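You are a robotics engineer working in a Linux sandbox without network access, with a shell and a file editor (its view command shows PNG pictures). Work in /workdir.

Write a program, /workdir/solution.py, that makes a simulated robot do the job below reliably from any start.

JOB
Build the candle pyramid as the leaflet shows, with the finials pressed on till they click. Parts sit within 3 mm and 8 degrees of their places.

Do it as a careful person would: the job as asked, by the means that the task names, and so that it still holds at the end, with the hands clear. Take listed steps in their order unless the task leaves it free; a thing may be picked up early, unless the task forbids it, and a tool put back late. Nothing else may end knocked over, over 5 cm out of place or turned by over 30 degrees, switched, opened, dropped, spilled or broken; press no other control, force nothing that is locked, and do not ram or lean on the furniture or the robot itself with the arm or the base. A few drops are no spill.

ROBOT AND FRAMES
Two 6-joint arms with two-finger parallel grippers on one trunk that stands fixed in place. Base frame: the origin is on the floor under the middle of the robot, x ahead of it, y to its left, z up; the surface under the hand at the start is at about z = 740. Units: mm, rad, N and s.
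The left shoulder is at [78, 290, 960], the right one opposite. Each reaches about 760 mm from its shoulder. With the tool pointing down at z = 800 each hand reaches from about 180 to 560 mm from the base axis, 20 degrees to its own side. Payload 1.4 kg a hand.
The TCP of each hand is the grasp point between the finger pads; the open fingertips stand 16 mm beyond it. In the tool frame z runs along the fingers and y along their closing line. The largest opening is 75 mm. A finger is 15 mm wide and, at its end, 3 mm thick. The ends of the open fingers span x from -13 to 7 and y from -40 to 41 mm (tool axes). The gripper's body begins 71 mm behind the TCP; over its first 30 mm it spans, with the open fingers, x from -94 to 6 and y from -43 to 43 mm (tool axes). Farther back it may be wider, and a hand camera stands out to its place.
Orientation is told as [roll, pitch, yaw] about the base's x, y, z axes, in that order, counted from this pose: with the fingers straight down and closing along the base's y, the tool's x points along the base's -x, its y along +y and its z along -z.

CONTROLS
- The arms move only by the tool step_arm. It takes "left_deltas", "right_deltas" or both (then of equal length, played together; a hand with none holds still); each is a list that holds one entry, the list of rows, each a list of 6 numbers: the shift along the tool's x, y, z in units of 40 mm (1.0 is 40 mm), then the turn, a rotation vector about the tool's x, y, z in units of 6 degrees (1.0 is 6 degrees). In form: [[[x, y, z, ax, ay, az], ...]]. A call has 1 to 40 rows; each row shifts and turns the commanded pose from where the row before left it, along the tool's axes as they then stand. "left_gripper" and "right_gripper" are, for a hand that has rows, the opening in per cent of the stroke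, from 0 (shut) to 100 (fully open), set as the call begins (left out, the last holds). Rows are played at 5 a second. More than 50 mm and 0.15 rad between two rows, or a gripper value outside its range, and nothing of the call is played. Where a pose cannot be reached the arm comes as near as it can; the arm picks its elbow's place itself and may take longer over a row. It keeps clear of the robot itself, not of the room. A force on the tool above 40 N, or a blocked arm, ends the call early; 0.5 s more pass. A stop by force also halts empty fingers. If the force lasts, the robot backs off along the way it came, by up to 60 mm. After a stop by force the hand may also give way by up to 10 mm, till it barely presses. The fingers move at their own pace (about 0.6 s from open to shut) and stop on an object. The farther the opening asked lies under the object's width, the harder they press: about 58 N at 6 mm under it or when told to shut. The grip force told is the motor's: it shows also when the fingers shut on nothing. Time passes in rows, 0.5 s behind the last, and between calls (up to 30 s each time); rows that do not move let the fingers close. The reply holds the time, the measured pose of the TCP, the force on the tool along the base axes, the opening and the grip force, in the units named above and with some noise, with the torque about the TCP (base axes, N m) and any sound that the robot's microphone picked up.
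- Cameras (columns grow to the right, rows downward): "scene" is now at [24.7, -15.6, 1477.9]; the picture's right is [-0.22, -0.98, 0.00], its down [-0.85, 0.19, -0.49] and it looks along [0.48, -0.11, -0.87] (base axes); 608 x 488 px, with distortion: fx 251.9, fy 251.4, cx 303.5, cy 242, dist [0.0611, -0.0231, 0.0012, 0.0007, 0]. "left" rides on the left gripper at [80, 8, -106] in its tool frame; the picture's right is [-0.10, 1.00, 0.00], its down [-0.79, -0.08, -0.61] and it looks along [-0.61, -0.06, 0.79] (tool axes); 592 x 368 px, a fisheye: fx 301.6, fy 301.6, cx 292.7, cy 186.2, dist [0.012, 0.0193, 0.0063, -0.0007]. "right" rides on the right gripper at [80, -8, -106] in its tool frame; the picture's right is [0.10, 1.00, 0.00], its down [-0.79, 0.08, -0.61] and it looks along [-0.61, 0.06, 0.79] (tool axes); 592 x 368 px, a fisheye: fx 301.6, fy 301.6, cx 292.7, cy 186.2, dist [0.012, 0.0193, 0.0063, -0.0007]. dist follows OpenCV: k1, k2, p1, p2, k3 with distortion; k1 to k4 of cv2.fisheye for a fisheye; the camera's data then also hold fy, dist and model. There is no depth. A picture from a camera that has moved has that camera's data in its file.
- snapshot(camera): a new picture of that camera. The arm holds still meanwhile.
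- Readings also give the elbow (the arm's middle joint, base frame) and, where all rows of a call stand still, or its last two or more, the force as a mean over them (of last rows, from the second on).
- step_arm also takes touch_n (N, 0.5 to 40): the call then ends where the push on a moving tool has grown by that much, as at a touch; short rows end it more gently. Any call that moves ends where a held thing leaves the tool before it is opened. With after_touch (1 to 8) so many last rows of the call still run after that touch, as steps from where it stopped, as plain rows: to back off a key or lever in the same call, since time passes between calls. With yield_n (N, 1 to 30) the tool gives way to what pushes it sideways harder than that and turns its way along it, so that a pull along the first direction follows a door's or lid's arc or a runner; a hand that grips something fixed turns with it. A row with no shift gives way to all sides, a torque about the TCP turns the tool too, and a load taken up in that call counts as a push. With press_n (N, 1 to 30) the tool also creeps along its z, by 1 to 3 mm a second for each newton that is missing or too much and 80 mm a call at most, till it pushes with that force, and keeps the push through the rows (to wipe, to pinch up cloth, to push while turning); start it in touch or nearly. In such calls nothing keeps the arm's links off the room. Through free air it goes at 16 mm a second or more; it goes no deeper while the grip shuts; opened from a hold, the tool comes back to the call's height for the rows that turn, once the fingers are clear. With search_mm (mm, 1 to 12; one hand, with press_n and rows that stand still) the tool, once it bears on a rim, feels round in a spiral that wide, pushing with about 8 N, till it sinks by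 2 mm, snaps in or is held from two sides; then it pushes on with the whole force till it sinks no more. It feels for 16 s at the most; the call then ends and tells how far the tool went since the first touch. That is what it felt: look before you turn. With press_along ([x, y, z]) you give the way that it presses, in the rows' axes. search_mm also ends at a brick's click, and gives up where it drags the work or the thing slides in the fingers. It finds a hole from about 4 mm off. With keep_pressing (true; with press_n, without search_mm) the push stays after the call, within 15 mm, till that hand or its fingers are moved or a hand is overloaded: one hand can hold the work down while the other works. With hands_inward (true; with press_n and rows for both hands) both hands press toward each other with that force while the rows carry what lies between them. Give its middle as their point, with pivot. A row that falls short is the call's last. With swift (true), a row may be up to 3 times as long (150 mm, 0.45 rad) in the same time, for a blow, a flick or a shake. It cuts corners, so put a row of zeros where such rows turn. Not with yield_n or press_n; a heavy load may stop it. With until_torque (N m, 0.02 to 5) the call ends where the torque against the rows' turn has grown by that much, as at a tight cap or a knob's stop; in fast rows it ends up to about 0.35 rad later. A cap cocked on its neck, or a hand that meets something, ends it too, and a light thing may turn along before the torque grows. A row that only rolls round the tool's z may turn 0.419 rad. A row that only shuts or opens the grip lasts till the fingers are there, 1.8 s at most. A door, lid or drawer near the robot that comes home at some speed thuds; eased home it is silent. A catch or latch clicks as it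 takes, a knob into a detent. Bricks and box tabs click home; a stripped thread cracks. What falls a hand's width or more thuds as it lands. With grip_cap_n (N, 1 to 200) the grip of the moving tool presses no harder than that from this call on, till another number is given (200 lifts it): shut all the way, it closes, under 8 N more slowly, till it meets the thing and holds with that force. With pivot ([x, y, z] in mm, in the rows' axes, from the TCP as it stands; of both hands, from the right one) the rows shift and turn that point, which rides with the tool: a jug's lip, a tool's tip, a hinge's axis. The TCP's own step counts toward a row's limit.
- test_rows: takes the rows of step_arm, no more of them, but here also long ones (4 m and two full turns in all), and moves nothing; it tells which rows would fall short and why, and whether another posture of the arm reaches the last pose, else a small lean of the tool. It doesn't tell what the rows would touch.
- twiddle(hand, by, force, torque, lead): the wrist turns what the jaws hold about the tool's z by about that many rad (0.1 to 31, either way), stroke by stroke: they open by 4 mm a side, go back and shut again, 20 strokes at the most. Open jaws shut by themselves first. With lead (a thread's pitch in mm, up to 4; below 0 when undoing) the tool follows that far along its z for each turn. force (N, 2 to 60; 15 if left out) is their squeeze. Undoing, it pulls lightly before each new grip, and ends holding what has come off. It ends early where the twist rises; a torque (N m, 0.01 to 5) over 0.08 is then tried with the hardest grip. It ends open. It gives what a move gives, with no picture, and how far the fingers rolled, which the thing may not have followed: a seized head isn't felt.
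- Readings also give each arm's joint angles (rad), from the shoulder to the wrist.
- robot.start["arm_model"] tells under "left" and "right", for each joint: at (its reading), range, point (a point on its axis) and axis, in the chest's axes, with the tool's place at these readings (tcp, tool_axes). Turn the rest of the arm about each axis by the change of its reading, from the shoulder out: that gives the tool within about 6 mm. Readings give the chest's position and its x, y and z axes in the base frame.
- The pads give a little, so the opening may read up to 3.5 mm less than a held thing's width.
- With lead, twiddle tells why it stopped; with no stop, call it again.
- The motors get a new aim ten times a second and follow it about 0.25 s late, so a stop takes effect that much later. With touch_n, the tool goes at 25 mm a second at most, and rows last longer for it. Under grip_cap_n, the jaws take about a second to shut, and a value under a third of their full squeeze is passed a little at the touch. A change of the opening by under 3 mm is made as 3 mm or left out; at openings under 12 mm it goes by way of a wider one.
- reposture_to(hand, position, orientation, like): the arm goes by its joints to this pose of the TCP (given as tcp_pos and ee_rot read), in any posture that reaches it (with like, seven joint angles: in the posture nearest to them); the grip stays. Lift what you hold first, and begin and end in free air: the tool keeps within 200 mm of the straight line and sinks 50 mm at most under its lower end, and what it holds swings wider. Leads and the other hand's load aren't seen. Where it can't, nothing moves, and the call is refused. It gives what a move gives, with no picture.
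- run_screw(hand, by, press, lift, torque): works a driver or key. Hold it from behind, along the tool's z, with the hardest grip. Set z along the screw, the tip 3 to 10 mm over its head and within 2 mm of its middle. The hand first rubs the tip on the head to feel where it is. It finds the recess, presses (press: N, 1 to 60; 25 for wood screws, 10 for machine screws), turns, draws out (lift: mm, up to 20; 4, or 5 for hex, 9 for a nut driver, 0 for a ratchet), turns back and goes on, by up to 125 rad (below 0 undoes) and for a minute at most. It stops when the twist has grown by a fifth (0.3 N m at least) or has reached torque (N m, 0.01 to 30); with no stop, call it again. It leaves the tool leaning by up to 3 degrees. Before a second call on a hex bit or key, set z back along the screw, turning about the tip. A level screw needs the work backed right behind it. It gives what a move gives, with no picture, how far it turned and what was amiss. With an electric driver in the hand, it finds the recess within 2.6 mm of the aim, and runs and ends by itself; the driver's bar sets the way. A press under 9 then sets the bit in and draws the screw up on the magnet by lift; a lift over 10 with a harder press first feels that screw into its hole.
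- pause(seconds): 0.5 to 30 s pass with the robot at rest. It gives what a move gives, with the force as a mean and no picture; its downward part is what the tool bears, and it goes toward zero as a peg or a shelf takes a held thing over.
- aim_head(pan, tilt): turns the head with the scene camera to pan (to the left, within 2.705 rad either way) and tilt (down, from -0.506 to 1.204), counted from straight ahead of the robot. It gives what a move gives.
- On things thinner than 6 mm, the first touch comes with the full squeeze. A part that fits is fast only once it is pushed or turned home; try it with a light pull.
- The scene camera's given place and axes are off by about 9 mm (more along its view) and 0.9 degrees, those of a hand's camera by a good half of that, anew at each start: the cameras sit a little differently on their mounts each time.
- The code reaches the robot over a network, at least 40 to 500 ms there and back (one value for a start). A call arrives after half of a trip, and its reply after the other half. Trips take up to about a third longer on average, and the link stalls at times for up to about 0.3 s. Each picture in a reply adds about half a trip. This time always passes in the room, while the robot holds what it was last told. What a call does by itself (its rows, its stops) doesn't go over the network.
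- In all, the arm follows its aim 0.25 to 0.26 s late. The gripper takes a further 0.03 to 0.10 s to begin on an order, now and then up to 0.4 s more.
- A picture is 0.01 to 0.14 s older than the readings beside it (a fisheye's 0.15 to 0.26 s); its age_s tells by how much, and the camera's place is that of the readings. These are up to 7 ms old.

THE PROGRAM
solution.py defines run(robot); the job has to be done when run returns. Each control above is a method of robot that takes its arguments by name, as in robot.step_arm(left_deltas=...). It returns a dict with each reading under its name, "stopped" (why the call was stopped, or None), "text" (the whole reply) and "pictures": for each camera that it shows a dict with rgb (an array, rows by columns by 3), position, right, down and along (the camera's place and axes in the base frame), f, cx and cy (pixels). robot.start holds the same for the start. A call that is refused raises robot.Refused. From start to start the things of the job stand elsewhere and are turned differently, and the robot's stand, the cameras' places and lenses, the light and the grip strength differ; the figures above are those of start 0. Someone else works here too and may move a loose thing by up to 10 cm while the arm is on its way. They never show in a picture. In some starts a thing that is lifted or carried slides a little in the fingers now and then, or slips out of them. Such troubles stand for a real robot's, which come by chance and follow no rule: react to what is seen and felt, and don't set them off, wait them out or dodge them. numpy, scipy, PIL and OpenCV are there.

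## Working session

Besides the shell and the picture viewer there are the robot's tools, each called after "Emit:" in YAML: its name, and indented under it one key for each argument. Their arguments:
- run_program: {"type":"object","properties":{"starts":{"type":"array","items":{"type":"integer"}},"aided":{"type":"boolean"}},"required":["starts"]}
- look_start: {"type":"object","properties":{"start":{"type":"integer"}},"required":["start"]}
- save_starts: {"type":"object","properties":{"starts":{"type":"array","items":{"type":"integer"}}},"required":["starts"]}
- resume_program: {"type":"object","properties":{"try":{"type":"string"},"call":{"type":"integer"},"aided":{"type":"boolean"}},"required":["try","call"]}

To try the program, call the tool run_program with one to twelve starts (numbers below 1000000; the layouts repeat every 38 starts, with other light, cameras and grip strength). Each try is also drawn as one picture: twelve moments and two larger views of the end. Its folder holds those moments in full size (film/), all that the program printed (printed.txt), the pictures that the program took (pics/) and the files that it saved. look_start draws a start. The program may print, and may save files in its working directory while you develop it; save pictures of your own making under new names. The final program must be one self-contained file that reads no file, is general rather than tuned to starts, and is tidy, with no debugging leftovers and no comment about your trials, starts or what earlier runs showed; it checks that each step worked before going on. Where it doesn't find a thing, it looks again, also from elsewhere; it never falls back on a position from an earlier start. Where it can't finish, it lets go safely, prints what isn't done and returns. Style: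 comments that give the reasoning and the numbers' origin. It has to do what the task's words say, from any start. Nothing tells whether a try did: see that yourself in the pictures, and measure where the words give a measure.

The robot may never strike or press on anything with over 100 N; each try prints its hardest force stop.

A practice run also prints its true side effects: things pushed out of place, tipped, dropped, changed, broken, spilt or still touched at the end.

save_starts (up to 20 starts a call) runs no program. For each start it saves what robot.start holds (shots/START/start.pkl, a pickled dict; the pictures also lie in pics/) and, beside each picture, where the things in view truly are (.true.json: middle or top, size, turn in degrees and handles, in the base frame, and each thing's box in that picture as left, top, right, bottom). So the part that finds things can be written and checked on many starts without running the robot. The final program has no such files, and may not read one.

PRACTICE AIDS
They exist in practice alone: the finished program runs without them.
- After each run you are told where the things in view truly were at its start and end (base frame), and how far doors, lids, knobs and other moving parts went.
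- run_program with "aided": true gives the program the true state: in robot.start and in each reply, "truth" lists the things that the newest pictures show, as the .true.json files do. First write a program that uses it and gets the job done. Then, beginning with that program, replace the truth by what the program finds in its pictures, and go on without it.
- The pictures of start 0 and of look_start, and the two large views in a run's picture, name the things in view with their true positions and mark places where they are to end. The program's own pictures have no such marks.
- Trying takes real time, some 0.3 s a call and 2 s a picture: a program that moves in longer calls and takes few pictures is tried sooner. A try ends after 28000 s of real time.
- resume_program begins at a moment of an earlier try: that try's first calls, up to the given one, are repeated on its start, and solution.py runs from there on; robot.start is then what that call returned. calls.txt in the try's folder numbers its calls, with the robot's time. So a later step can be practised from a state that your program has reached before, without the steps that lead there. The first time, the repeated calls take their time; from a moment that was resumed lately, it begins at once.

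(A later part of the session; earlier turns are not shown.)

```bash
cd /workdir && cat src/p5*.py
```

```text
# ---------------------------------------------------------------- survey

# Looks for either hand: x, y to its own side, z, then in degrees the heading toward the middle,
# the lean and a sideways tilt. They cover the bench, turn every joint both ways, and stay
# 80 mm over the tallest part, more than an arm is off before it is calibrated.
SURVEY = [(230, 330, 990, 0, -7, 0), (430, 330, 1010, -10, 8, 0), (520, 230, 1000, 60, 30, -15),
          (420, 230, 1000, 95, 6, 0), (400, 60, 1000, 85, 12, -10), (420, 60, 1010, 10, 10, 10),
          (235, 70, 990, 0, -7, 0), (380, 110, 1000, -65, 5, 15), (330, 220, 980, 40, 35, 0)]
LARGE = BASE, CROWN, WHEEL, TURNTABLE, LONG_RACK, WIDE_RACK
# Where in their racks the feet of the long parts may stand.
RACKED = [(CANDLE, WIDE_RACK, [(x, y, 4) for x in (-27, 27) for y in (-72, -24, 24, 72)]),
          (PILLAR, WIDE_RACK, [(x, y, 13) for x in (-27, 27) for y in (-72, -24, 24, 72)]),
          (SHAFT, LONG_RACK, [(0, y, 4) for y in (-94.5, 94.5)])]
COUNTS = {**dict.fromkeys(LARGE, 1), CANDLE: 4, PILLAR: 4, SHAFT: 1, TREE: 4, FINIAL: 4, LEAFLET: 1}
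LEVELS = 0, 22, 9, 31, 139  # where a part may come to lie: bench, base or rack, a loose disc, turntable, crown
STANDING, SEATED = sigmas(1.5, 0.2, 0.2, 2), sigmas(0.3, 0.3, 0.15, 4)


def double(thing, slack):
    """A stand-in for the thing, for fits that are not to move it."""
    other = Thing(thing.shape, thing.pose, slack)
    other.members = thing, *thing.members
    return other


class Shot:
    """A hand's picture with the readings beside it and the fits of the things that it shows."""

    def __init__(self, arm, picture):
        self.arm, self.motors, self.sense, self.fits = arm, arm.motors, arm.sense, {}
        self.view = View(picture, arm.mount, FIXED, arm)

    def place_view(self, slack):
        calibration = self.arm.calibration
        self.view.hang(None, calibration.pose(self.motors - calibration.play * self.sense) @ self.arm.mount, slack)
        self.view.screens = [screen for screen in self.view.screens if screen.parent] + self.arm.body()


def find_mount(arm, shots):
    """Finds how the camera sits on the hand, from the fingers in its pictures."""
    camera = Node(arm.mount, sigmas(4, 4, 0.6, 0.6), arm)
    for shot in shots:
        shot.view.hang(camera, camera.pose, FIXED)
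    for _ in range(2):
        fits = measure([(shot.view, finger) for shot in shots[::-2] for finger in arm.fingers], arm.hand)
        camera.slack = sigmas(1, 1, 0.3, 0.3)
    if np.median([fit.quality for fit in fits]) < GOOD:
        raise Trouble(f"the {arm.name} camera does not show its fingers")
    arm.mount = camera.local
    for shot in shots:
        shot.view.screen_with(arm.hand)
        shot.place_view(FIXED)


def calibrate(shots):
    """Finds the arms' errors and the things' places on the bench that best explain all fits."""
    rows = [(shot, thing, fit) for shot in shots for thing, fit in shot.fits.items()]
    arms = list(dict.fromkeys(shot.arm for shot, _, _ in rows))
    things = list(dict.fromkeys(thing for _, thing, _ in rows))
    of_arm = np.array([arms.index(shot.arm) for shot, _, _ in rows])
    of_thing = [things.index(thing) for _, thing, _ in rows]
    motors, sense = np.array([(shot.motors, shot.sense) for shot, _, _ in rows]).swapaxes(0, 1)
    unseen = inverse(np.array([shot.arm.mount @ fit.pose for shot, _, fit in rows]))
    strengths, axes = np.linalg.eigh([fit.information for _, _, fit in rows])
    weights = axes * np.sqrt(strengths.clip(0))[:, None]
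    before, size = np.array([thing.pose for thing in things]), len(Calibration.SIZES)

    def unpacked(numbers):
        steps = numbers[size * len(arms):].reshape(-1, 3) * [20, 20, 0.3]
        return ([Calibration(arm.side, numbers[size * k:size * (k + 1)]) for k, arm in enumerate(arms)],
                frame(before[:, :3, 3] + steps * [1, 1, 0], turn_z(steps[:, 2]) @ before[:, :3, :3]))

    def misfits(numbers, trust):
        calibrations, poses = unpacked(numbers)
        tools = np.array([each.pose(motors - each.play * sense) for each in calibrations])[of_arm, range(len(rows))]
        errors = np.einsum("ni,nij->nj", twist_of(unseen @ inverse(tools) @ poses[of_thing]), weights)
        return np.r_[(errors * trust).ravel(), numbers]

    numbers, trust = np.concatenate([arm.calibration.numbers for arm in arms] + [np.zeros(3 * len(things))]), 0.1
    for _ in range(3):
        numbers = least_squares(misfits, numbers, args=(trust,), max_nfev=3, x_scale=10.0).x
        errors = misfits(numbers, 1.0)[:6 * len(rows)].reshape(-1, 6)
        # An arm repeats itself less well than a fit does, and a fit that is far off is a wrong one.
        trust = 0.4 / np.sqrt(1 + (errors ** 2).sum(1, keepdims=True) / 12 ** 2)
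    calibrations, poses = unpacked(numbers)
    for arm, calibration in zip(arms, calibrations):
        arm.calibration = calibration
        arm.drop_trim()
    for thing, pose in zip(things, poses):
        thing.hang(None, pose, STANDING)


def map_bench(evidence):
    """Over the grid: where the bench is bare, and heights for whatever else stands about."""
    green, grey = (evidence.slices(colour, 0).sum(0) for colour in ("bench", "grey"))
    seen = green[..., 1]
    bare = green[..., 0] > 0.6 * seen + 0.1
    unknown = ndimage.binary_opening((seen > 1.5) & (green[..., 0] + grey[..., 0] < 0.25 * seen), np.ones((3, 3)))
    unknown[:np.argmax(bare.sum(1) > 80) + 3] = False   # the floor before the bench
    beside = ~ndimage.binary_dilation(bare.sum(0) > 10, iterations=30)  # the next table's kit has tall rods
    return bare, np.maximum(55 * unknown, 180 * beside)


class Bench:
    """What is known of the bench: the arms, the things on it and the pictures taken of it."""

    def __init__(self, robot):
        self.robot, self.arms = robot, [Arm(robot, "left"), Arm(robot, "right")]
        self.things, self.views = [], []
        self.casts = {camera: bench_tint(picture["rgb"]) for camera, picture in robot.start["pictures"].items()}
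        self.bare = self.clutter = np.zeros(GRID.shape[:2])
        self.homes = {}         # where a thing stood before it was slid aside
        self.mirages = []       # where a closer look did not show a part
        self.mishaps = []       # the poses of the hands when there was trouble
        self.random = np.random.default_rng(0)

    def all(self, shape):
        return [thing for thing in self.things if thing.shape is shape]

    def one(self, shape):
        if not self.all(shape):
            raise Changed(f"the {shape.name} is not to be seen")
        return self.all(shape)[0]

    def whole(self, thing):
        """The thing with the parts that sit on it. Trees and wheel may turn, so they do not count for the base."""
        parts = tuple(part for part in self.things if part.foot is not None and thing in part.parent.chain()
                      and part.shape is not WHEEL and (part.shape is not TREE or part.parent is thing))
        for part in parts:
            part.reseat()
        return joined(thing, parts) if parts else thing

    def large(self):
        return [self.whole(thing) for thing in self.things if thing.shape in LARGE and not thing.parent]

    def picture(self, camera):
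        return dict(self.robot.snapshot(camera=camera)["pictures"][camera], bench=self.casts[camera])

    def head_view(self):
        picture = self.picture("scene")
        axes = Rotation.from_matrix(np.transpose([picture["right"], picture["down"], picture["along"]]))
        view = View(picture, frame(picture["position"], axes.as_matrix()), sigmas(12, 8, 0.8, 1.2))
        return self.anchored(view)

    def anchored(self, view):
        """The view, with its pose corrected by the large things that it shows."""
        measure([(view, double(thing, STANDING)) for thing in self.large()], self.things)
        view.slack = sigmas(1, 1 if self.things else 6, 0.1, 0.1)
        return view

    def survey(self, pan):
        """Calibrates both arms on the large things, then finds all the others. With a pan, all looks are varied."""
        self.things, shots = [], []
        for arm in self.arms:
            arm.calibration = Calibration(arm.side, np.zeros(len(Calibration.SIZES)))
            arm.sweep(arm.parked, 75)
        self.robot.aim_head(pan=pan, tilt=1.05)
        overview = self.head_view()
        for shape in LARGE:
            self.find(shape, [overview], shape.rests())
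        base = self.one(BASE)
        for arm in self.arms:
            own = self.tour(arm, pan != 0)
            find_mount(arm, own)
            own.sort(key=lambda shot: -visible(shot.view, base, []))
            for shot in own:
                known = sum(len(other.fits) > 1 for other in own)
                self.sight(shot, sigmas(16, 10, 3, 2.5) / (1 + known), sigmas(4, 0.1, 0.1, 8) / (1 + known))
                if len(shot.fits) > 1 and known < 4:
                    calibrate(shots + own)
            if sum(len(shot.fits) > 0 for shot in own) < 6:
                raise Trouble(f"the {arm.name} camera shows too little to calibrate its arm")
            shots += own
            calibrate(shots)
        for shot in shots:
            self.sight(shot, sigmas(2, 2, 0.3, 0.3), STANDING)
        calibrate(shots)
        for shot in shots:
            shot.place_view(sigmas(0.7, 0.7, 0.1, 0.1))
        # What the hands do not see clearly as well was a false find of the head's coarse picture.
        self.things = [thing for thing in self.things
                       if sum(shot.fits[thing].quality > 0.6 for shot in shots if thing in shot.fits) > 1]
        self.views = [self.head_view()] + [shot.view for shot in shots]
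        self.find_missing()

    def find_missing(self):
        for shape in LARGE:
            self.find(shape, self.views, shape.rests())
        # The leaflet has the wall's colour, so only its edges tell where behind the base it stands.
        behind = [(0, frame(base.place + [x, y, 0])) for base in self.all(BASE) for x in (160, 210) for y in range(-120, 121, 60)]
        self.find(LEAFLET, self.views[:1], [], behind)
        for shape, rack, feet in RACKED:
            # A part that was brushed may be left leaning in its hole.
            for leans in ([np.zeros(3)], 13 * DEG * level(np.arange(0, 360, 90) * DEG)):
                holes = [(0, frame(foot, turn(lean))) for thing in self.all(rack)
                         for foot in moved(thing.pose, np.array(feet)) for lean in leans]
                self.find(shape, self.views, [], holes)
        for shaft, rack in itertools.product(self.all(SHAFT), self.all(LONG_RACK)):
            if not self.all(SLEEVE):
                self.things.append(Thing(SLEEVE, inverse(rack.pose) @ frame([*shaft.place[:2], TABLE]), FIXED, rack))
        for height, shape in itertools.product(LEVELS, (TREE, FINIAL, CANDLE, PILLAR, SHAFT)):
            self.find(shape, self.views, shape.rests(height))
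        self.bare, self.clutter = map_bench(Evidence(self.views, self.things))

    def take_stock(self):
        """Looks over the bench again, from new places, forgets what is gone and looks for what is missing."""
        self.views = [self.head_view()]
        for arm in self.arms:
            for shot in self.tour(arm, True) if arm.held is None else ():
                shot.view.screen_with(arm.hand)
                shot.place_view(sigmas(2, 2, 0.3, 0.3))
                self.views.append(self.anchored(shot.view))
        for thing in [thing for thing in self.things if not thing.parent and thing.shape is not LEAFLET]:
            whole = self.whole(thing)
            group = [other for other in self.things if thing in other.chain()]
            self.things = [other for other in self.things if other not in group]
            quality, pose = self.try_place(whole.shape, thing.pose, 0.4)
            if quality < GOOD and whole.members:
                # What is built on the base goes along with it.
                places = Evidence(self.views, self.things).likely_poses(whole.shape, [frame(rotation=pose[:3, :3])])
                quality, pose = max([(quality, pose)] + [self.try_place(whole.shape, place, 1.0) for _, place in places[:3]],
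                                    key=lambda trial: trial[0])
            if quality > 0.7 * GOOD or whole.members:
                thing.hang(None, pose, STANDING)
                self.things += group
            else: note("  gone", thing.shape.name, thing.middle, quality)  #DEV
        for part in self.fallen():
            self.things = [thing for thing in self.things if part not in thing.chain()]
        self.find_missing()

    def fallen(self):
        """The loosely standing parts of the pyramid that the latest pictures ought to show and do not."""
        def quality(part):
            views = [view for view in self.best_views(part, self.views) if visible(view, part, self.things) > 0.4]
            fits = measure([(view, double(part, 2 * SEATED)) for view in views], self.things)
            return max([fit.quality for fit in fits if fit.count > 2 * Fit.FEWEST] or [GOOD])

        qualities = {part: quality(part) for shape in (TREE, PILLAR, CANDLE) for part in self.all(shape) if part.foot is not None}
        note("  fallen", *["%s%d" % (part.shape.name[:2], 100 * q) for part, q in qualities.items()])  #DEV
        return [part for part in qualities if qualities[part] < 0.65 * GOOD]

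    def try_place(self, shape, pose, doubt):
        views = self.best_views(Thing(shape, pose, FIXED), self.views)
        return self.try_pose(shape, pose, views, doubt) if views else (GOOD, pose)

    def tour(self, arm, varied):
        shots, rise = [], max([0] + [thing.top - TABLE - 170 for thing in self.things
                                     if thing.shape is not LEAFLET and thing.parent not in self.arms])
        for x, y, z, *degrees in SURVEY + varied * self.random.uniform(-1, 1, (len(SURVEY), 6)) * [20, 30, 0, 15, 3, 0]:
            heading, lean, tilt = np.array(degrees) * DEG * [-arm.side, 1, arm.side]
            angles = arm.angles_at(frame([x, y * arm.side, z + rise], attitude(heading, lean) @ turn_x(tilt)))
            if leeway(angles) > 0.04 or not varied:
                arm.sweep(angles, 75)
                shots.append(Shot(arm, self.picture(arm.name)))
        arm.sweep(arm.parked)
        return shots

    def sight(self, shot, view_slack, thing_slack):
        """Fits the things in one of the survey's pictures. Their places are left to the calibration."""
        shot.place_view(view_slack)
        shown = [thing for thing in self.things if visible(shot.view, thing, []) > 0.45]
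        fits = measure([(shot.view, double(thing, thing_slack)) for thing in shown], shown)
        shot.fits = {thing: fit for thing, fit in zip(shown, fits) if fit.quality > GOOD}

    def find(self, shape, views, rests, places=None):
        """Looks for the things of that shape that are not known yet: in those resting poses, or at those places."""
        found, count = [], COUNTS[shape] - len(self.all(shape))
        if count > 0 and places is None:
            taller = [thing for thing in self.things if thing.top > TABLE + moved(rests[0], shape.middle)[2]]
            places = Evidence(views, taller).likely_poses(shape, rests)[:count + 3]
        for score, pose in places if count > 0 else ():
            thing = Thing(shape, pose, FIXED)
            best = self.best_views(thing, views)
            if best:
                pose = max((self.try_pose(shape, guess, best[:2], 1.0) for guess in guesses(shape, pose, rests)),
                           key=lambda trial: trial[0])[1]
                score -= 0.2 * sum(np.linalg.norm(thing.middle - mirage) < 15 for mirage in self.mirages)
                found.append((*self.try_pose(shape, pose, best, 0.4), score))
        if found: note("  find", shape.name, *["%.2f/%.2f@%s" % (q, s, moved(p, shape.middle).round().astype(int).tolist()) for q, p, s in sorted(found, key=lambda t: -t[0] - t[2])[:count + 1]])  #DEV
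        for quality, pose, score in sorted(found, key=lambda trial: -trial[0] - trial[2]):
            thing = Thing(shape, pose, STANDING)
            # Slim outlines fit other things' edges by chance with up to 0.48.
            if quality > (0.5 if shape.lying else GOOD) and len(self.all(shape)) < COUNTS[shape] and self.can_be(thing):
                self.things.append(thing)

    def can_be(self, thing):
        """Whether the thing rests on something and is not within another."""
        skin = moved(thing.pose, thing.shape.skin[::5])
        borne = skin[:, 2].min() < TABLE + 6
        for other in self.things:
            outer, inner = other.shape.distance(moved(inverse(other.pose), np.r_[skin, (skin + thing.middle) / 2])).reshape(2, -1)
            if (inner < 0).mean() > 0.3 or other.shape is thing.shape and np.linalg.norm(thing.middle - other.middle) < 14:
                return False
            borne |= outer.min() < 5 and other.shape is not LEAFLET
        return borne

    def best_views(self, thing, views):
        merits = [visible(view, thing, self.things) ** 2 / np.linalg.norm(view.place - thing.middle) for view in views]
        return [views[k] for k in np.argsort(merits)[:-6:-1] if merits[k] > 0.2 * max(merits)]

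    def try_pose(self, shape, pose, views, doubt):
        """Fits the shape near the pose in the views; gives the mean quality and the fitted pose."""
        leaning = 0.2 < tilt_of(pose) < 1.4     # that leaves more freedom, so it has to fit better
        propped = leaning or tilt_of(pose) > 1 and not shape.is_small
        slack = sigmas(max(5, shape.reach / 10), 3 if propped else 0.3, 8 if propped else 0.5, 15 if shape.reach < 110 else 6)
        thing, before = Thing(shape, pose, doubt * slack), [view.local for view in views]
        fits = measure([(view, thing) for view in views], self.things)
        for view, local in zip(views, before):
            view.local = local
        return np.mean([fit.quality for fit in fits]) - 0.06 * leaning, thing.pose


def guesses(shape, pose, rests):
    """The poses to try at a place that the colours point to, since they say little about the turn."""
    middle = moved(pose, shape.middle) * [1, 1, 0] + UP * TABLE
    if not rests:
        return [pose]
    if shape.is_small:
        rests = rests + [shape.resting(60 * DEG, rests[0][2, 3])] * (shape is TREE)     # it may have toppled against a rack
        return [frame(middle, turn_z(spin * DEG)) @ rest for rest in rests for spin in range(0, 360 if tilt_of(rest) else 1, 45)]
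    spins = [0, 180] if tilt_of(pose) else np.arange(3) * 120 / shape.repeats if shape.repeats > 2 else [0]
    return [frame(middle, turn_z(spin * DEG)) @ shifted(pose, -middle) for spin in spins]
```

```bash
cd /workdir && cat src/p4*.py; cat src/p9*.py src/dev_job.py src/dev_rec.py exp.py st.py
```

```text
# ---------------------------------------------------------------- arms

# Lengths and ranges follow from the robot's arm model. The joints are, in this order: swivel,
# shoulder, elbow, wrist, sideways wrist and roll, signed so that both arms are alike.
LINKS, KINK = np.array([264.0, np.hypot(60, 245), 74.0]), np.arctan2(60, 245)
TOOL = np.array([44.0, 0.0, 166.4])
# The elbow is kept bent: near straight, the least error in an aim swings it far, or flips it.
LOWEST = np.array([-2.0, -1.535, KINK + 0.3, -1.535, -1.535, -2.059])
HIGHEST = np.array([2.0, 2.059, 3.0, 1.535, 1.535, 2.059])


def slopes(angles):
    """How far upper arm, forearm and wrist link lean from straight up."""
    return np.cumsum(angles[..., 1:4], -1) - [0, KINK, 0]


def skeleton(angles):
    """The elbow and the two wrist joints, counted from the arm's root."""
    out, up = (np.cumsum(LINKS * part(slopes(angles)), -1)[..., None] for part in (np.sin, np.cos))
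    return (20 + out) * level(angles[..., :1]) + up * UP


def tool_pose(angles):
    rotation = turn_z(angles[..., 0]) @ turn_y(slopes(angles)[..., 2]) @ turn_x(angles[..., 4]) @ turn_z(angles[..., 5])
    return frame(skeleton(angles)[..., 2, :] + rotation @ TOOL, rotation)


def tool_angles(pose):
    """The inverse of tool_pose. Out of reach, the elbow comes out straight, which is past its range."""
    joint = pose[..., :3, 3] - pose[..., :3, :3] @ TOOL
    swivel = bearing(joint)
    rest = turn_z(-swivel) @ pose[..., :3, :3]
    slope = np.arctan2(rest[..., 0, 2], rest[..., 2, 2]) % (2 * np.pi)
    out = np.hypot(joint[..., 0], joint[..., 1]) - 20 - LINKS[2] * np.sin(slope)
    up = joint[..., 2] - LINKS[2] * np.cos(slope)
    bend = np.arccos(np.clip((out ** 2 + up ** 2 - LINKS[:2] @ LINKS[:2]) / (2 * LINKS[0] * LINKS[1]), -1, 1))
    shoulder = np.arctan2(out, up) - np.arctan2(LINKS[1] * np.sin(bend), LINKS[0] + LINKS[1] * np.cos(bend))
    return np.stack([swivel, shoulder, bend + KINK, slope - shoulder - bend - KINK,
                     -np.arcsin(rest[..., 1, 2].clip(-1, 1)), np.arctan2(rest[..., 1, 0], rest[..., 1, 1])], -1)


def leeway(angles):
    """How far the joints are from the ends of their ranges, at the least."""
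    return np.minimum(angles - LOWEST, HIGHEST - angles).min(-1)


def weight_levers(angles):
    """About how the hand's weight loads each joint, scaled to a range of order one."""
    sines = np.sin(slopes(angles))
    wrist = (LINKS[2] + 80 * np.cos(angles[..., 4])) * sines[..., 2]
    elbow = wrist + LINKS[1] * sines[..., 1]
    shoulder = elbow + LINKS[0] * sines[..., 0]
    sideways = np.sin(angles[..., 4]) * np.cos(slopes(angles)[..., 2])
    return np.stack([0 * wrist, (shoulder - 350) / 400, elbow / 250 - 1, wrist / 150, sideways, 0 * wrist], -1)


def between(start, end, count):
    return start + (end - start) * np.arange(1, count + 1)[:, None] / count


def strides(start, end, length, angle):
    """How many steps of at most that length and turn the tool needs between two sets of joint angles."""
    poses = tool_pose(np.linspace(start, end, 7))
    steps = twist_of(inverse(poses[:-1]) @ poses[1:]).reshape(-1, 2, 3)
    return int((6 * np.linalg.norm(steps, axis=2) / [length, angle]).max()) + 1


class Calibration:
    """What an arm's readings get wrong, as numbers in units of their usual size."""
    SIZES = np.r_[np.array([1.5, 1.5, 1.5, 4, 2.5, 3]) * DEG,   # zero of each joint
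                  np.full(4, 0.7 * DEG),                        # sag of the four loaded joints
                  np.full(3, 0.001),                            # play of the wrist's joints
                  12, 12, 5,                                    # place of the arm's root
                  sigmas(1, 3, 0.25, 0.1)]                      # the tool, where its camera sees it
    USUAL_PLAY = np.array([3.3, 0, 0, 2.2, 2.2, 1.5]) / 1000

    def __init__(self, side, numbers):
        self.numbers = numbers
        self.zeros, sag, play, root, seat = np.split(numbers * self.SIZES, [6, 10, 13, 16])
        self.sag, self.play = np.r_[0, sag, 0], self.USUAL_PLAY + np.r_[0, 0, 0, play]
        self.root, self.seat = root + [60, 300 * side, 960], twist(seat)

    def pose(self, angles):
        return shifted(tool_pose(angles + self.zeros + self.sag * weight_levers(angles)), self.root) @ self.seat

    def angles(self, pose):
        true = tool_angles(shifted(pose @ inverse(self.seat), -self.root))
        angles = true - self.zeros
        angles -= self.sag * weight_levers(angles - self.sag * weight_levers(angles))
        return np.where(true[..., 2:3] > KINK + 1e-3, angles, true)


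class Stopped(Trouble):
    """The robot ended a move before its last row."""


class Arm(Node):
    """One arm. As a node it is the true pose of its tool, as well as that is known.

    A joint moves only while its aim leads it by more than its friction allows. So a joint that
    is to move gets that lead, and one that is to stay gets too little, which locks it. What is
    read is the motor, which has play; so a locked motor is still held to a known side of its play.
    """
    STIFFNESS = np.array([80, 80, 80, 10, 10, 10]) * 1000.0     # N mm / rad, from pushes on the bench
    FRICTION = np.array([13.5, 26, 19, 22, 22, 17]) / 1000      # the usual lead at which a joint begins to move
    HOLD = np.array([0.6, 0, 0, 0.25, 0.5, 0.5])                # of the friction; weight does it for the others
    LOADED = np.array([0, 0.88, 0.7, 0.3, 0, 0])                # how friction grows with the weight's lever
    GIVE = 0.25                                                 # mm / N by which the readings sink under a push
    SCATTER = 0.6                                               # mm by which the robot misses each new aim

    def __init__(self, robot, name):
        super().__init__(np.eye(4), sigmas(2.5, 2, 0.3, 0.3))
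        self.robot, self.name, self.side = robot, name, 1 if name == "left" else -1
        self.calibration = Calibration(self.side, np.zeros(len(Calibration.SIZES)))
        # The camera's nominal seat, as the robot's description gives it.
        self.mount = frame([80, 8 * self.side, -106], turn_z((90 + 5.6 * self.side) * DEG) @ turn_x(-37.66 * DEG))
        self.fingers = [Thing(shape, np.eye(4), FIXED, self) for shape in FINGERS]
        self.hand = self.fingers + [Thing(PALM, np.eye(4), FIXED, self)]
        self.parked = np.array([0.7 * self.side, 0.1, 1.65, 1.2, 0, 0])
        self.held, self.grip_width = None, 0.0
        self.trim = np.eye(4)
        self.sense = np.ones(6)     # to which side of its play each motor is held
        # For each joint: the lead at which it rests unloaded, and the further lead that friction takes.
        self.leads = np.c_[np.zeros(6), self.FRICTION]
        self.doubt = np.tile(np.diag([0.005, 0.005]) ** 2, (6, 1, 1))
        self.read(robot.start)
        self.aim = self.motors

    def motors_in(self, reply):
        """The joint readings, sharpened with the tool's pose, which is told in finer steps."""
        told, flip = reply[self.name + "_joint angles"], -self.side
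        angles = np.array([flip * told[0], told[1], told[3], told[4], flip * (told[5] - np.pi / 2), flip * told[6]])
        rotation = Rotation.from_euler("xyz", reply[self.name + "_ee_rot"]).as_matrix() @ attitude(0, 0)
        pose = frame(np.subtract(reply[self.name + "_tcp_pos"], [60, 300 * self.side, 960]), rotation)
        misfits = twist_of(inverse(pose) @ tool_pose(angles + 1e-5 * np.eye(7, 6))) / np.repeat([0.1, 0.001], 3)
        rates = np.r_[(misfits[:6] - misfits[6]).T / 1e-5, np.eye(6) / 0.0006]
        return angles - np.linalg.lstsq(rates, np.r_[misfits[6], np.zeros(6)], rcond=None)[0]

    def read(self, reply):
        self.motors = self.motors_in(reply)
        self.opening = reply[self.name + "_opening"]
        for side, finger in zip((-1, 1), self.fingers):
            finger.local = frame([0, side * self.opening / 2, 0])
        self.local = self.pose_at(self.angles)

    @property
    def angles(self):
        return self.motors - self.calibration.play * self.sense

    def body(self):
        """The parts of the robot's body that hide the near bench from this hand's camera."""
        middle = self.calibration.root + [-60, -300 * self.side, TABLE - 960]
        return ([Thing(PEDESTAL, frame(middle + [60, y, 0]), FIXED) for y in (-300, 300)]
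                + [Thing(PLATE, frame(middle + [0, y, 0]), FIXED) for y in range(-300, 301, 100)])

    def is_parked(self):
        return np.abs(self.angles - self.parked).max() < 0.1

    def pose_at(self, angles):
        pose = self.calibration.pose(angles)
        return frame(pose[..., :3, 3] + self.trim[:3, 3], self.trim[:3, :3] @ pose[..., :3, :3])

    def angles_at(self, pose):
        return self.calibration.angles(frame(pose[..., :3, 3] - self.trim[:3, 3], self.trim[:3, :3].T @ pose[..., :3, :3]))

    def keep_trim(self):
        """Keeps what a look has changed in the tool's pose, for the moves near here."""
        plain = self.calibration.pose(self.angles)
        self.trim = frame(self.local[:3, 3] - plain[:3, 3], self.local[:3, :3] @ plain[:3, :3].T)

    def drop_trim(self):
        self.trim = np.eye(4)
        self.local = self.pose_at(self.angles)

    def rates(self, point):
        """How a point that rides with the tool moves with each joint, in mm / rad."""
        places = moved(self.pose_at(self.angles + 1e-5 * np.eye(6)), moved(inverse(self.pose), point)[None])
        return (places[:, 0] - point).T / 1e-5

    def play(self, aims, opening=None):
        """Sends aims for the joints as rows, split where a row would be over the robot's limits."""
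        rows = [self.aim]
        for aim in np.clip(aims, LOWEST + 0.003, HIGHEST - 0.003):
            rows.extend(between(rows[-1], aim, strides(rows[-1], aim, 48, 0.145)))
        poses = tool_pose(np.array(rows))
        deltas = (twist_of(inverse(poses[:-1]) @ poses[1:]) / np.repeat([40, 6 * DEG], 3)).round(7)
        grip = {} if opening is None else {self.name + "_gripper": float(np.clip(opening / 0.75, 0, 100))}
        for first in range(0, len(deltas), 40):
            reply = self.robot.step_arm(**{self.name + "_deltas": [deltas[first:first + 40].tolist()]}, **grip)
            if self.held and self.held.shape is FINIAL and re.search("snap|click", str(reply.get("heard"))):
                self.held.clicked = True
            if reply.get("heard") or reply["stopped"] or "short by" in reply["text"]: note(" HEARD", reply.get("heard"), reply["stopped"], *re.findall(r"row \d+:.*", reply["text"])[:1])  #DEV
            self.read(reply)
            self.check_rows(reply, rows[first:])
        self.aim = rows[-1]

    def check_rows(self, reply, rows):
        """Raises if the robot has not played all rows, after working out where that has left its aim."""
        short = re.search(r"row (\d+): [^;]*; short by ([\d.]+) mm and ([\d.]+) rad", reply["text"])
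        if reply["stopped"] or "as far as the arm can" in reply["text"] and not short:
            self.aim = self.motors.copy()
        elif short:
            start, end = rows[int(short[1]) - 1:][:2]
            # The shortfall is told in whole millimetres and degrees.
            length = np.linalg.norm(twist_of(inverse(tool_pose(start)) @ tool_pose(end)).reshape(2, 3), axis=1) / [1, DEG]
            self.aim = end + (start - end) * min(length @ [float(short[2]), float(short[3]) / DEG] / (length @ length + 1e-9), 1)
        else:
            return
        self.doubt[:, 0, 0] += 0.01 ** 2
        raise Stopped(f"the {self.name} arm stopped: {reply['stopped'] or 'a row fell short'}")

    def scatter(self):
        """By how much each joint misses: its share of the robot's scatter, and its own stick and slip."""
        steps = tool_angles(shifted(tool_pose(self.angles), 0.01 * np.eye(3))) - self.angles
        return np.hypot(np.linalg.norm(steps, axis=0) * self.SCATTER / 0.01, 0.0015)

    def follow(self, path, opening=None, learn=True):
        """Moves the joints through a path, a row to each point. Contact would spoil the learning."""
        start = here = self.angles
        if leeway(np.array(path)).min() < min(leeway(start), 0) - 0.01:
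            raise Trouble(f"the {self.name} arm does not reach")
        if self.held and self.held.clicked and np.any(path != start):
            raise Trouble(f"the {self.held.shape.name} has snapped on early")
        rest, hold, way, aims = self.leads[:, 0], self.HOLD * self.sense, np.zeros(6), []
        for goal in path:
            way = np.where(np.abs(goal - here) > 0.001, np.sign(goal - here), way)
            here = np.where(way * (goal - here) > 0, goal, here)
            friction = self.leads[:, 1] * self.loading(here)
            if not aims:
                # A first row takes up the play and most of the friction, so that all joints set off together.
                aims.append(start + rest + friction * np.where(way, 0.75 * way, hold))
            aims.append(here + rest + friction * np.where(way, way, hold))
        self.play(aims + [aims[-1], here + rest + friction * hold], opening)
        self.doubt += np.diag([0.002, 0.003]) ** 2 * (np.abs(here - start).max() + 0.03)
        if learn:
            self.learn(aims[-1], way * self.loading(here))

    def loading(self, angles):
        return 1 + self.LOADED * weight_levers(angles)

    def learn(self, aim, way):
        """A Kalman step on the leads of the joints that have just been sent that way."""
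        scatter = self.scatter()
        for joint in np.flatnonzero(way):
            rate = np.array([1, way[joint]])
            spread = np.sqrt(rate @ self.doubt[joint] @ rate + scatter[joint] ** 2)
            gain = self.doubt[joint] @ rate / spread ** 2
            error = np.clip(aim[joint] - self.angles[joint] - rate @ self.leads[joint], -3 * spread, 3 * spread)
            self.doubt[joint] -= np.outer(gain, rate @ self.doubt[joint])
            if way[joint] * self.HOLD[joint] * self.sense[joint] < 0 < way[joint] * error:
                # Falling short says nothing of the friction here: with too much of it, the hold pulls the joint back.
                gain = np.array([gain @ rate, 0])
            self.leads[joint] += gain * error
            if abs(error) > 2.5 * spread:   # if that comes again, it is learnt faster
                self.doubt[joint] += np.diag([0.002, 0.003]) ** 2
        self.leads[:, 1] = self.leads[:, 1].clip(0.35 * self.FRICTION, 2 * self.FRICTION)

    def sweep(self, goal, opening=None):
        """Moves briskly to a set of joint angles. There the motors are held the way they bear the hand's weight."""
        start = self.angles
        heights = moved(tool_pose(goal + self.calibration.zeros + 1e-3 * np.eye(7, 6)), np.array([[-25, 0, -100]]))[:, 0, 2]
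        self.sense = np.where(heights[:6] > heights[6] - 1e-9, 1, -1)
        shares = np.cumsum([0.35, 0.7] + [1] * max(strides(start, goal, 36, 0.11) - 2, 0) + [0.65, 0.3, 0.1])
        self.follow(start + (goal - start) * shares[:, None] / shares[-1], opening)

    def glide(self, goal, stride=10.0, **options):
        """Moves the tool in a straight line, by that many mm a row, and eases in at the end."""
        step = twist_of(inverse(self.pose) @ goal)
        shares = np.cumsum([1] * int(max(np.linalg.norm(step[:3]) / stride, np.linalg.norm(step[3:]) / 0.05)) + [0.7, 0.3])
        path = self.angles_at(self.pose @ np.array([twist(step * share / shares[-1]) for share in shares]))
        # A joint with hardly any way to go would stray farther than that, so it stays locked.
        self.follow(np.where(np.abs(path - self.angles).max(0) < 0.004, self.angles, path), **options)

    def settle(self, goal, point, within, along=1.3, askew=1.2 * DEG):
        """Nudges the tool till a point that rides with it is within so many mm of where the goal puts it.

        Along the shoulder's arc it may be off by more, since the shoulder is what lowers it in the end.
        """
        point, boost, leads, misses = moved(inverse(self.pose), point), np.zeros(6), self.leads.copy(), []
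        for attempt in range(14):
            miss = moved(goal, point) - moved(self.pose, point)
            tilt = turn_vector(self.pose[:3, :3] @ goal[:3, :3].T)
            misses.append(miss)
            if attempt > 2 and miss[2] < -1.5 and np.linalg.norm(miss) > 3 + 2 * np.ptp(misses[-4:], axis=0).max():
                # It rests on something, and what it has learnt from that is wrong.
                self.leads = leads
                self.relax()
                break
            if attempt < 8 and (np.linalg.norm(tilt) > 1.3 * askew or np.linalg.norm(miss) > 6):
                self.follow(between(self.angles, self.angles_at(goal), 3))
                continue
            # The more nudges have missed, the likelier the next one makes it worse.
            arc, enough = unit(self.rates(moved(self.pose, point))[:, 1]), within * (1 + (attempt / 10) ** 3)
            if np.linalg.norm(np.cross(miss, arc)) < enough and abs(miss @ arc) < max(enough, along):
                break
            step, before = self.nudge(goal, moved(self.pose, point), within, along, askew), self.angles
            self.follow(between(before, before + step + np.sign(step) * boost, 2))
            boost = np.where(np.abs(self.angles - before) < 0.0007, boost + 0.0008, 0) * (step != 0)
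        note("    settle", attempt, miss, tilt / DEG)  #DEV
        if np.linalg.norm(moved(goal, point) - moved(self.pose, point)) > 6:
            raise Trouble(f"the {self.name} arm does not get to where it is sent")

    def nudge(self, goal, point, within, along, askew):
        """The step of the shoulder and two more joints that mends the miss with the least scatter and tilt."""
        miss, rates = moved(goal @ inverse(self.pose), point) - point, self.rates(point)
        tilt, arc = turn_vector(self.pose[:3, :3] @ goal[:3, :3].T), unit(rates[:, 1])
        axes = turn_vector(self.pose_at(self.angles + 1e-5 * np.eye(6))[:, :3, :3] @ self.pose[:3, :3].T) / 1e-5
        levers = np.linalg.norm(np.cross(rates.T, arc), axis=1)
        scatter, choices = self.scatter() * np.hypot(levers, 0.3 * arc @ rates), []
        for pair in itertools.combinations((0, 2, 3, 4, 5), 2):
            step = np.zeros(6)
            step[[1, *pair]] = np.linalg.lstsq(rates[:, [1, *pair]], miss, rcond=1e-6)[0]
            step[np.abs(step) * levers < 0.6 * within] = 0
            rest = (miss - rates @ step) @ arc
            step[1] = rest / np.linalg.norm(rates[:, 1])
            cost = (scatter[step != 0] ** 2).sum() + ((miss - rates @ step) ** 2).sum()
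            cost += (np.linalg.norm(tilt + step @ axes) / askew) ** 4 + 100 * (leeway(self.angles + step) < 0)
            step[1] *= abs(rest) > 0.7 * along
            choices.append((cost, np.sign(step) * np.maximum(np.abs(step), 0.0011)))
        return min(choices, key=lambda choice: choice[0])[1]

    def dip(self, depth, point):
        """Lowers the point by the shoulder alone, since one joint cannot stray from its arc."""
        self.follow(between(self.angles, self.angles - np.eye(6)[1] * depth / self.rates(point)[2, 1], 3), learn=False)

    def relax(self):
        self.follow([self.angles], learn=False)

    def grip(self, opening):
        self.play([self.aim] * 4, opening)

    def push(self, force, point, stir=0.0):
        """Pushes down at a point with that force, through the joints' stiffness.

        A small sideways force that goes round once helps a peg off the chamfer that it rests on.
        """
        forces = np.r_[stir * level(np.arange(8 * (stir > 0)) * 45 * DEG), np.zeros((1, 3))] - force * UP
        leads = forces @ self.rates(point) / self.STIFFNESS
        friction = self.leads[:, 1] * self.loading(self.angles)
        aims = self.motors + self.leads[:, 0] + leads + np.clip(leads, -friction, friction)
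        self.play(np.r_[between(self.aim, aims[0], 4), aims[1:]])


def run(robot):
    builder = Builder(robot)
    try:
        builder.build()
        print("The pyramid is built.")
    except (Trouble, robot.Refused) as trouble:
        print(f"Giving up: {trouble}.")
        for _ in range(3):
            with contextlib.suppress(Trouble, robot.Refused):
                builder.back_off(True)
        for shape, *_ in STEPS:
            missing = COUNTS[shape] - sum(part.foot is not None for part in builder.all(shape))
            if missing:
                print(f"Not done: {missing} x {shape.name}.")
import io, os
LOG=open('log.txt','w'); CLOCK=[None]; SEEN=[0]
def note(*a): print('%4d'%(CLOCK[0].n if CLOCK[0] else 0),*['%.2f'%x if isinstance(x,(float,np.floating)) else x for x in a],file=LOG,flush=True)
def sounds(t): return [l[:90] for l in dict.fromkeys(t.split("\n")) if any(w in l.lower() for w in('sound','click','thud','slid','slip','heard'))]
def seen(b,views,fits,subjects):
    SEEN[0]+=1; ims=[]
    for v in views:
        F=[f for (w,t),f in fits.items() if w is v]; c=v.project(subjects[-1].place*.6+subjects[-1].middle*.4); R=110 if subjects[-1].shape.radius<30 else 170
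        im=cv2.resize((np.clip((v.rgb/255.)**.75*1.15,0,1)*255).astype(np.uint8),None,fx=3,fy=3,interpolation=cv2.INTER_CUBIC)
        for f in F:
            W=getattr(f,'weights',None)
            if W is None or len(W)!=len(f.pixels): W=np.zeros(len(f.pixels))
            for p,w in zip(f.pixels,W): cv2.circle(im,tuple(int(x) for x in((p+.5)*3-.5)*16),22,(0,255,255) if w>.4 else (255,0,255),-1,cv2.LINE_AA,4)
        c=np.clip(c,R,v.size-R).astype(int); im=im[3*(c[1]-R):3*(c[1]+R),3*(c[0]-R):3*(c[0]+R)][::-1,::-1,::-1]
        ims.append(cv2.resize(im,(600,600),interpolation=cv2.INTER_AREA))
    cv2.imwrite('look%03d.jpg'%SEEN[0],np.hstack(ims))
    note('  look',SEEN[0],' | '.join(' '.join('%s%d'%(t.shape.name[:2],f.quality*100) for (w,t),f in fits.items() if w is v) for v in views),
         'arm',twist_of(inverse(views[0].parent.pose_at(views[0].parent.angles))@views[0].parent.local)[:3].round(1))
class Pick(pickle.Pickler):
    def persistent_id(s,o):
        if isinstance(o,Recorder): return ('robot',)
        if isinstance(o,Shape): return ('shape',ALL_SHAPES.index(o))
        if isinstance(o,type) and globals().get(o.__name__) is o and o.__module__==Shape.__module__: return ('class',o.__name__)
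class Unpick(pickle.Unpickler):
    def persistent_load(s,p): return CLOCK[0] if p[0]=='robot' else ALL_SHAPES[p[1]] if p[0]=='shape' else globals()[p[1]]
ALL_SHAPES=[BASE,TURNTABLE,CROWN,WHEEL,PILLAR,CANDLE,TREE,FINIAL,SHAFT,WIDE_RACK,LONG_RACK,LEAFLET,SLEEVE,*FINGERS,PALM,WRIST,CUP,BAR]
def checkpoint(b,label=''):
    v,b.views=b.views,[]
    with open('state%d.pkl'%CLOCK[0].n,'wb') as f: Pick(f).dump(b)
    b.views=v; note('CHECKPOINT',label,'t=%.0f'%CLOCK[0].time,'cpu=%.0f'%time.process_time(),'mem=%d'%(__import__('resource').getrusage(0).ru_maxrss/1024))
def begin(robot,cls):
    CLOCK[0]=r=Recorder(robot)
    if robot.start['time_s']>1:
        f=open('/workdir/tmp/resume.txt').read().strip(); r.n=int(f.split('state')[-1][:-4]); b=Unpick(open(f,'rb')).load(); b.__class__=cls
        return b
    return cls(r)
import pickle, time, sys, traceback
np.set_printoptions(precision=2, suppress=True, linewidth=200)
class Recorder:
    def __init__(s, robot):
        s.robot, s.start, s.Refused, s.f, s.n, s.time = robot, robot.start, robot.Refused, open('rec.pkl', 'wb'), 0, 0
        s.truth = robot.start.get('truth'); s.keep('start', {}, robot.start)
    def keep(s, name, k, r):
        for p in r.get('pictures', {}).values(): p['number'] = s.n
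        s.time = r.get('time_s', s.time); s.truth = r.get('truth') or s.truth
        r = dict(r); r['pictures'] = {c: {a: b for a, b in p.items() if a != 'rgb'} for c, p in r.get('pictures', {}).items()}
        pickle.dump((name, k, r), s.f); s.f.flush()
    def __getattr__(s, name):
        if name.startswith('__'): raise AttributeError(name)
        def call(**k):
            r = getattr(s.robot, name)(**k); s.n += 1; s.keep(name, k, r); return r
        return call
TROUBLES=[0]
def trouble_hook(b):
    TROUBLES[0]+=1
    if os.path.exists('/workdir/tmp/stop_on_trouble') or TROUBLES[0]>7 or CLOCK[0].time>3300: traceback.print_exc(file=LOG); raise RuntimeError('stop')
def run(robot):
    b=begin(robot,Builder)
    try: b.build(); note('DONE')
    except Exception: traceback.print_exc(file=LOG,chain=False); LOG.flush()
"""state(run, call): the last checkpoint before that call, with arms set to the readings at that call."""
import os; os.environ['OMP_NUM_THREADS']='1'; os.environ['OPENBLAS_NUM_THREADS']='1'
import sys,pickle,glob,json
os.makedirs('/workdir/tmp/w',exist_ok=True); os.chdir('/workdir/tmp/w')
exec(compile(open('/workdir/solution.py').read(),'/workdir/solution.py','exec'))
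src=open('/workdir/d2.py').read(); exec(src[src.index('def rec('):src.index('class Replay')]); exec(src[src.index('def overlay('):src.index('KIND=')])
_C={}
def state(run,call):
    if run not in _C: _C[run]=rec(run)
    d,L=_C[run]; n=max(k for k in(int(f.split('state')[-1][:-4]) for f in glob.glob(d+'/state*.pkl')) if k<=call)
    b=Unpick(open(f'{d}/state{n}.pkl','rb')).load(); setto(b,L,call); return b,L
def setto(b,L,call):
    for a in b.arms: a.trim=np.eye(4); a.read(next(r for _,_,r in L[call::-1] if a.name+'_joint angles' in r))
def truth(L,call,word):
    return [(t['centre'],t['tilt']) for t in next(r['truth'] for _,_,r in L[call::-1] if r.get('truth')) if word in t['name']]
def pics(run,calls,crop=None,w=750):
    d,L=_C.get(run) or rec(run); ims=[]
    for c in calls:
        c=next(i for i in range(c,len(L)) if L[i][0]=='snapshot'); cam=L[c][1]['camera']; im=cv2.imread(L[c][2]['pictures'][cam]['file'])
        im=(np.clip((im/255.)**.75*1.15,0,1)*255).astype(np.uint8); im=im if cam=='scene' else im[::-1,::-1]
        im=cv2.resize(im,(w,w*368//592),interpolation=cv2.INTER_CUBIC); cv2.putText(im,'%d %s'%(c,cam),(5,18),0,.6,(0,255,255),2); ims.append(im)
    ims+=[0*ims[0]]*(len(ims)%2*(len(ims)>1)); cv2.imwrite('/workdir/tmp/a.png',np.vstack([np.hstack(ims[k:k+2]) for k in range(0,len(ims),2)]))
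import re
def commanded(L,a):
    """call -> joint aims of its rows, by adding up the rows"""
    P=tool_pose(a.motors_in(L[0][2])); out={}
    for i,(n,k,r) in enumerate(L):
        if a.name+'_deltas' not in k: continue
        m=re.search(r'row (\d+):[^)]*short by ([\d.]+) mm and ([\d.]+) rad',r['text']); out[i]=[]
        for j,row in enumerate(k[a.name+'_deltas'][0]):
            row=np.array(row)*np.repeat([40,6*DEG],3)
            if m and j+1==int(m[1]): P=P@twist(row*(1-float(m[2])/np.linalg.norm(row[:3]))); out[i]+=[tool_angles(P)]*2; break
            P=P@twist(row); out[i].append(tool_angles(P))
        if r['stopped']: P=tool_pose(a.motors_in(r))
    return out
```

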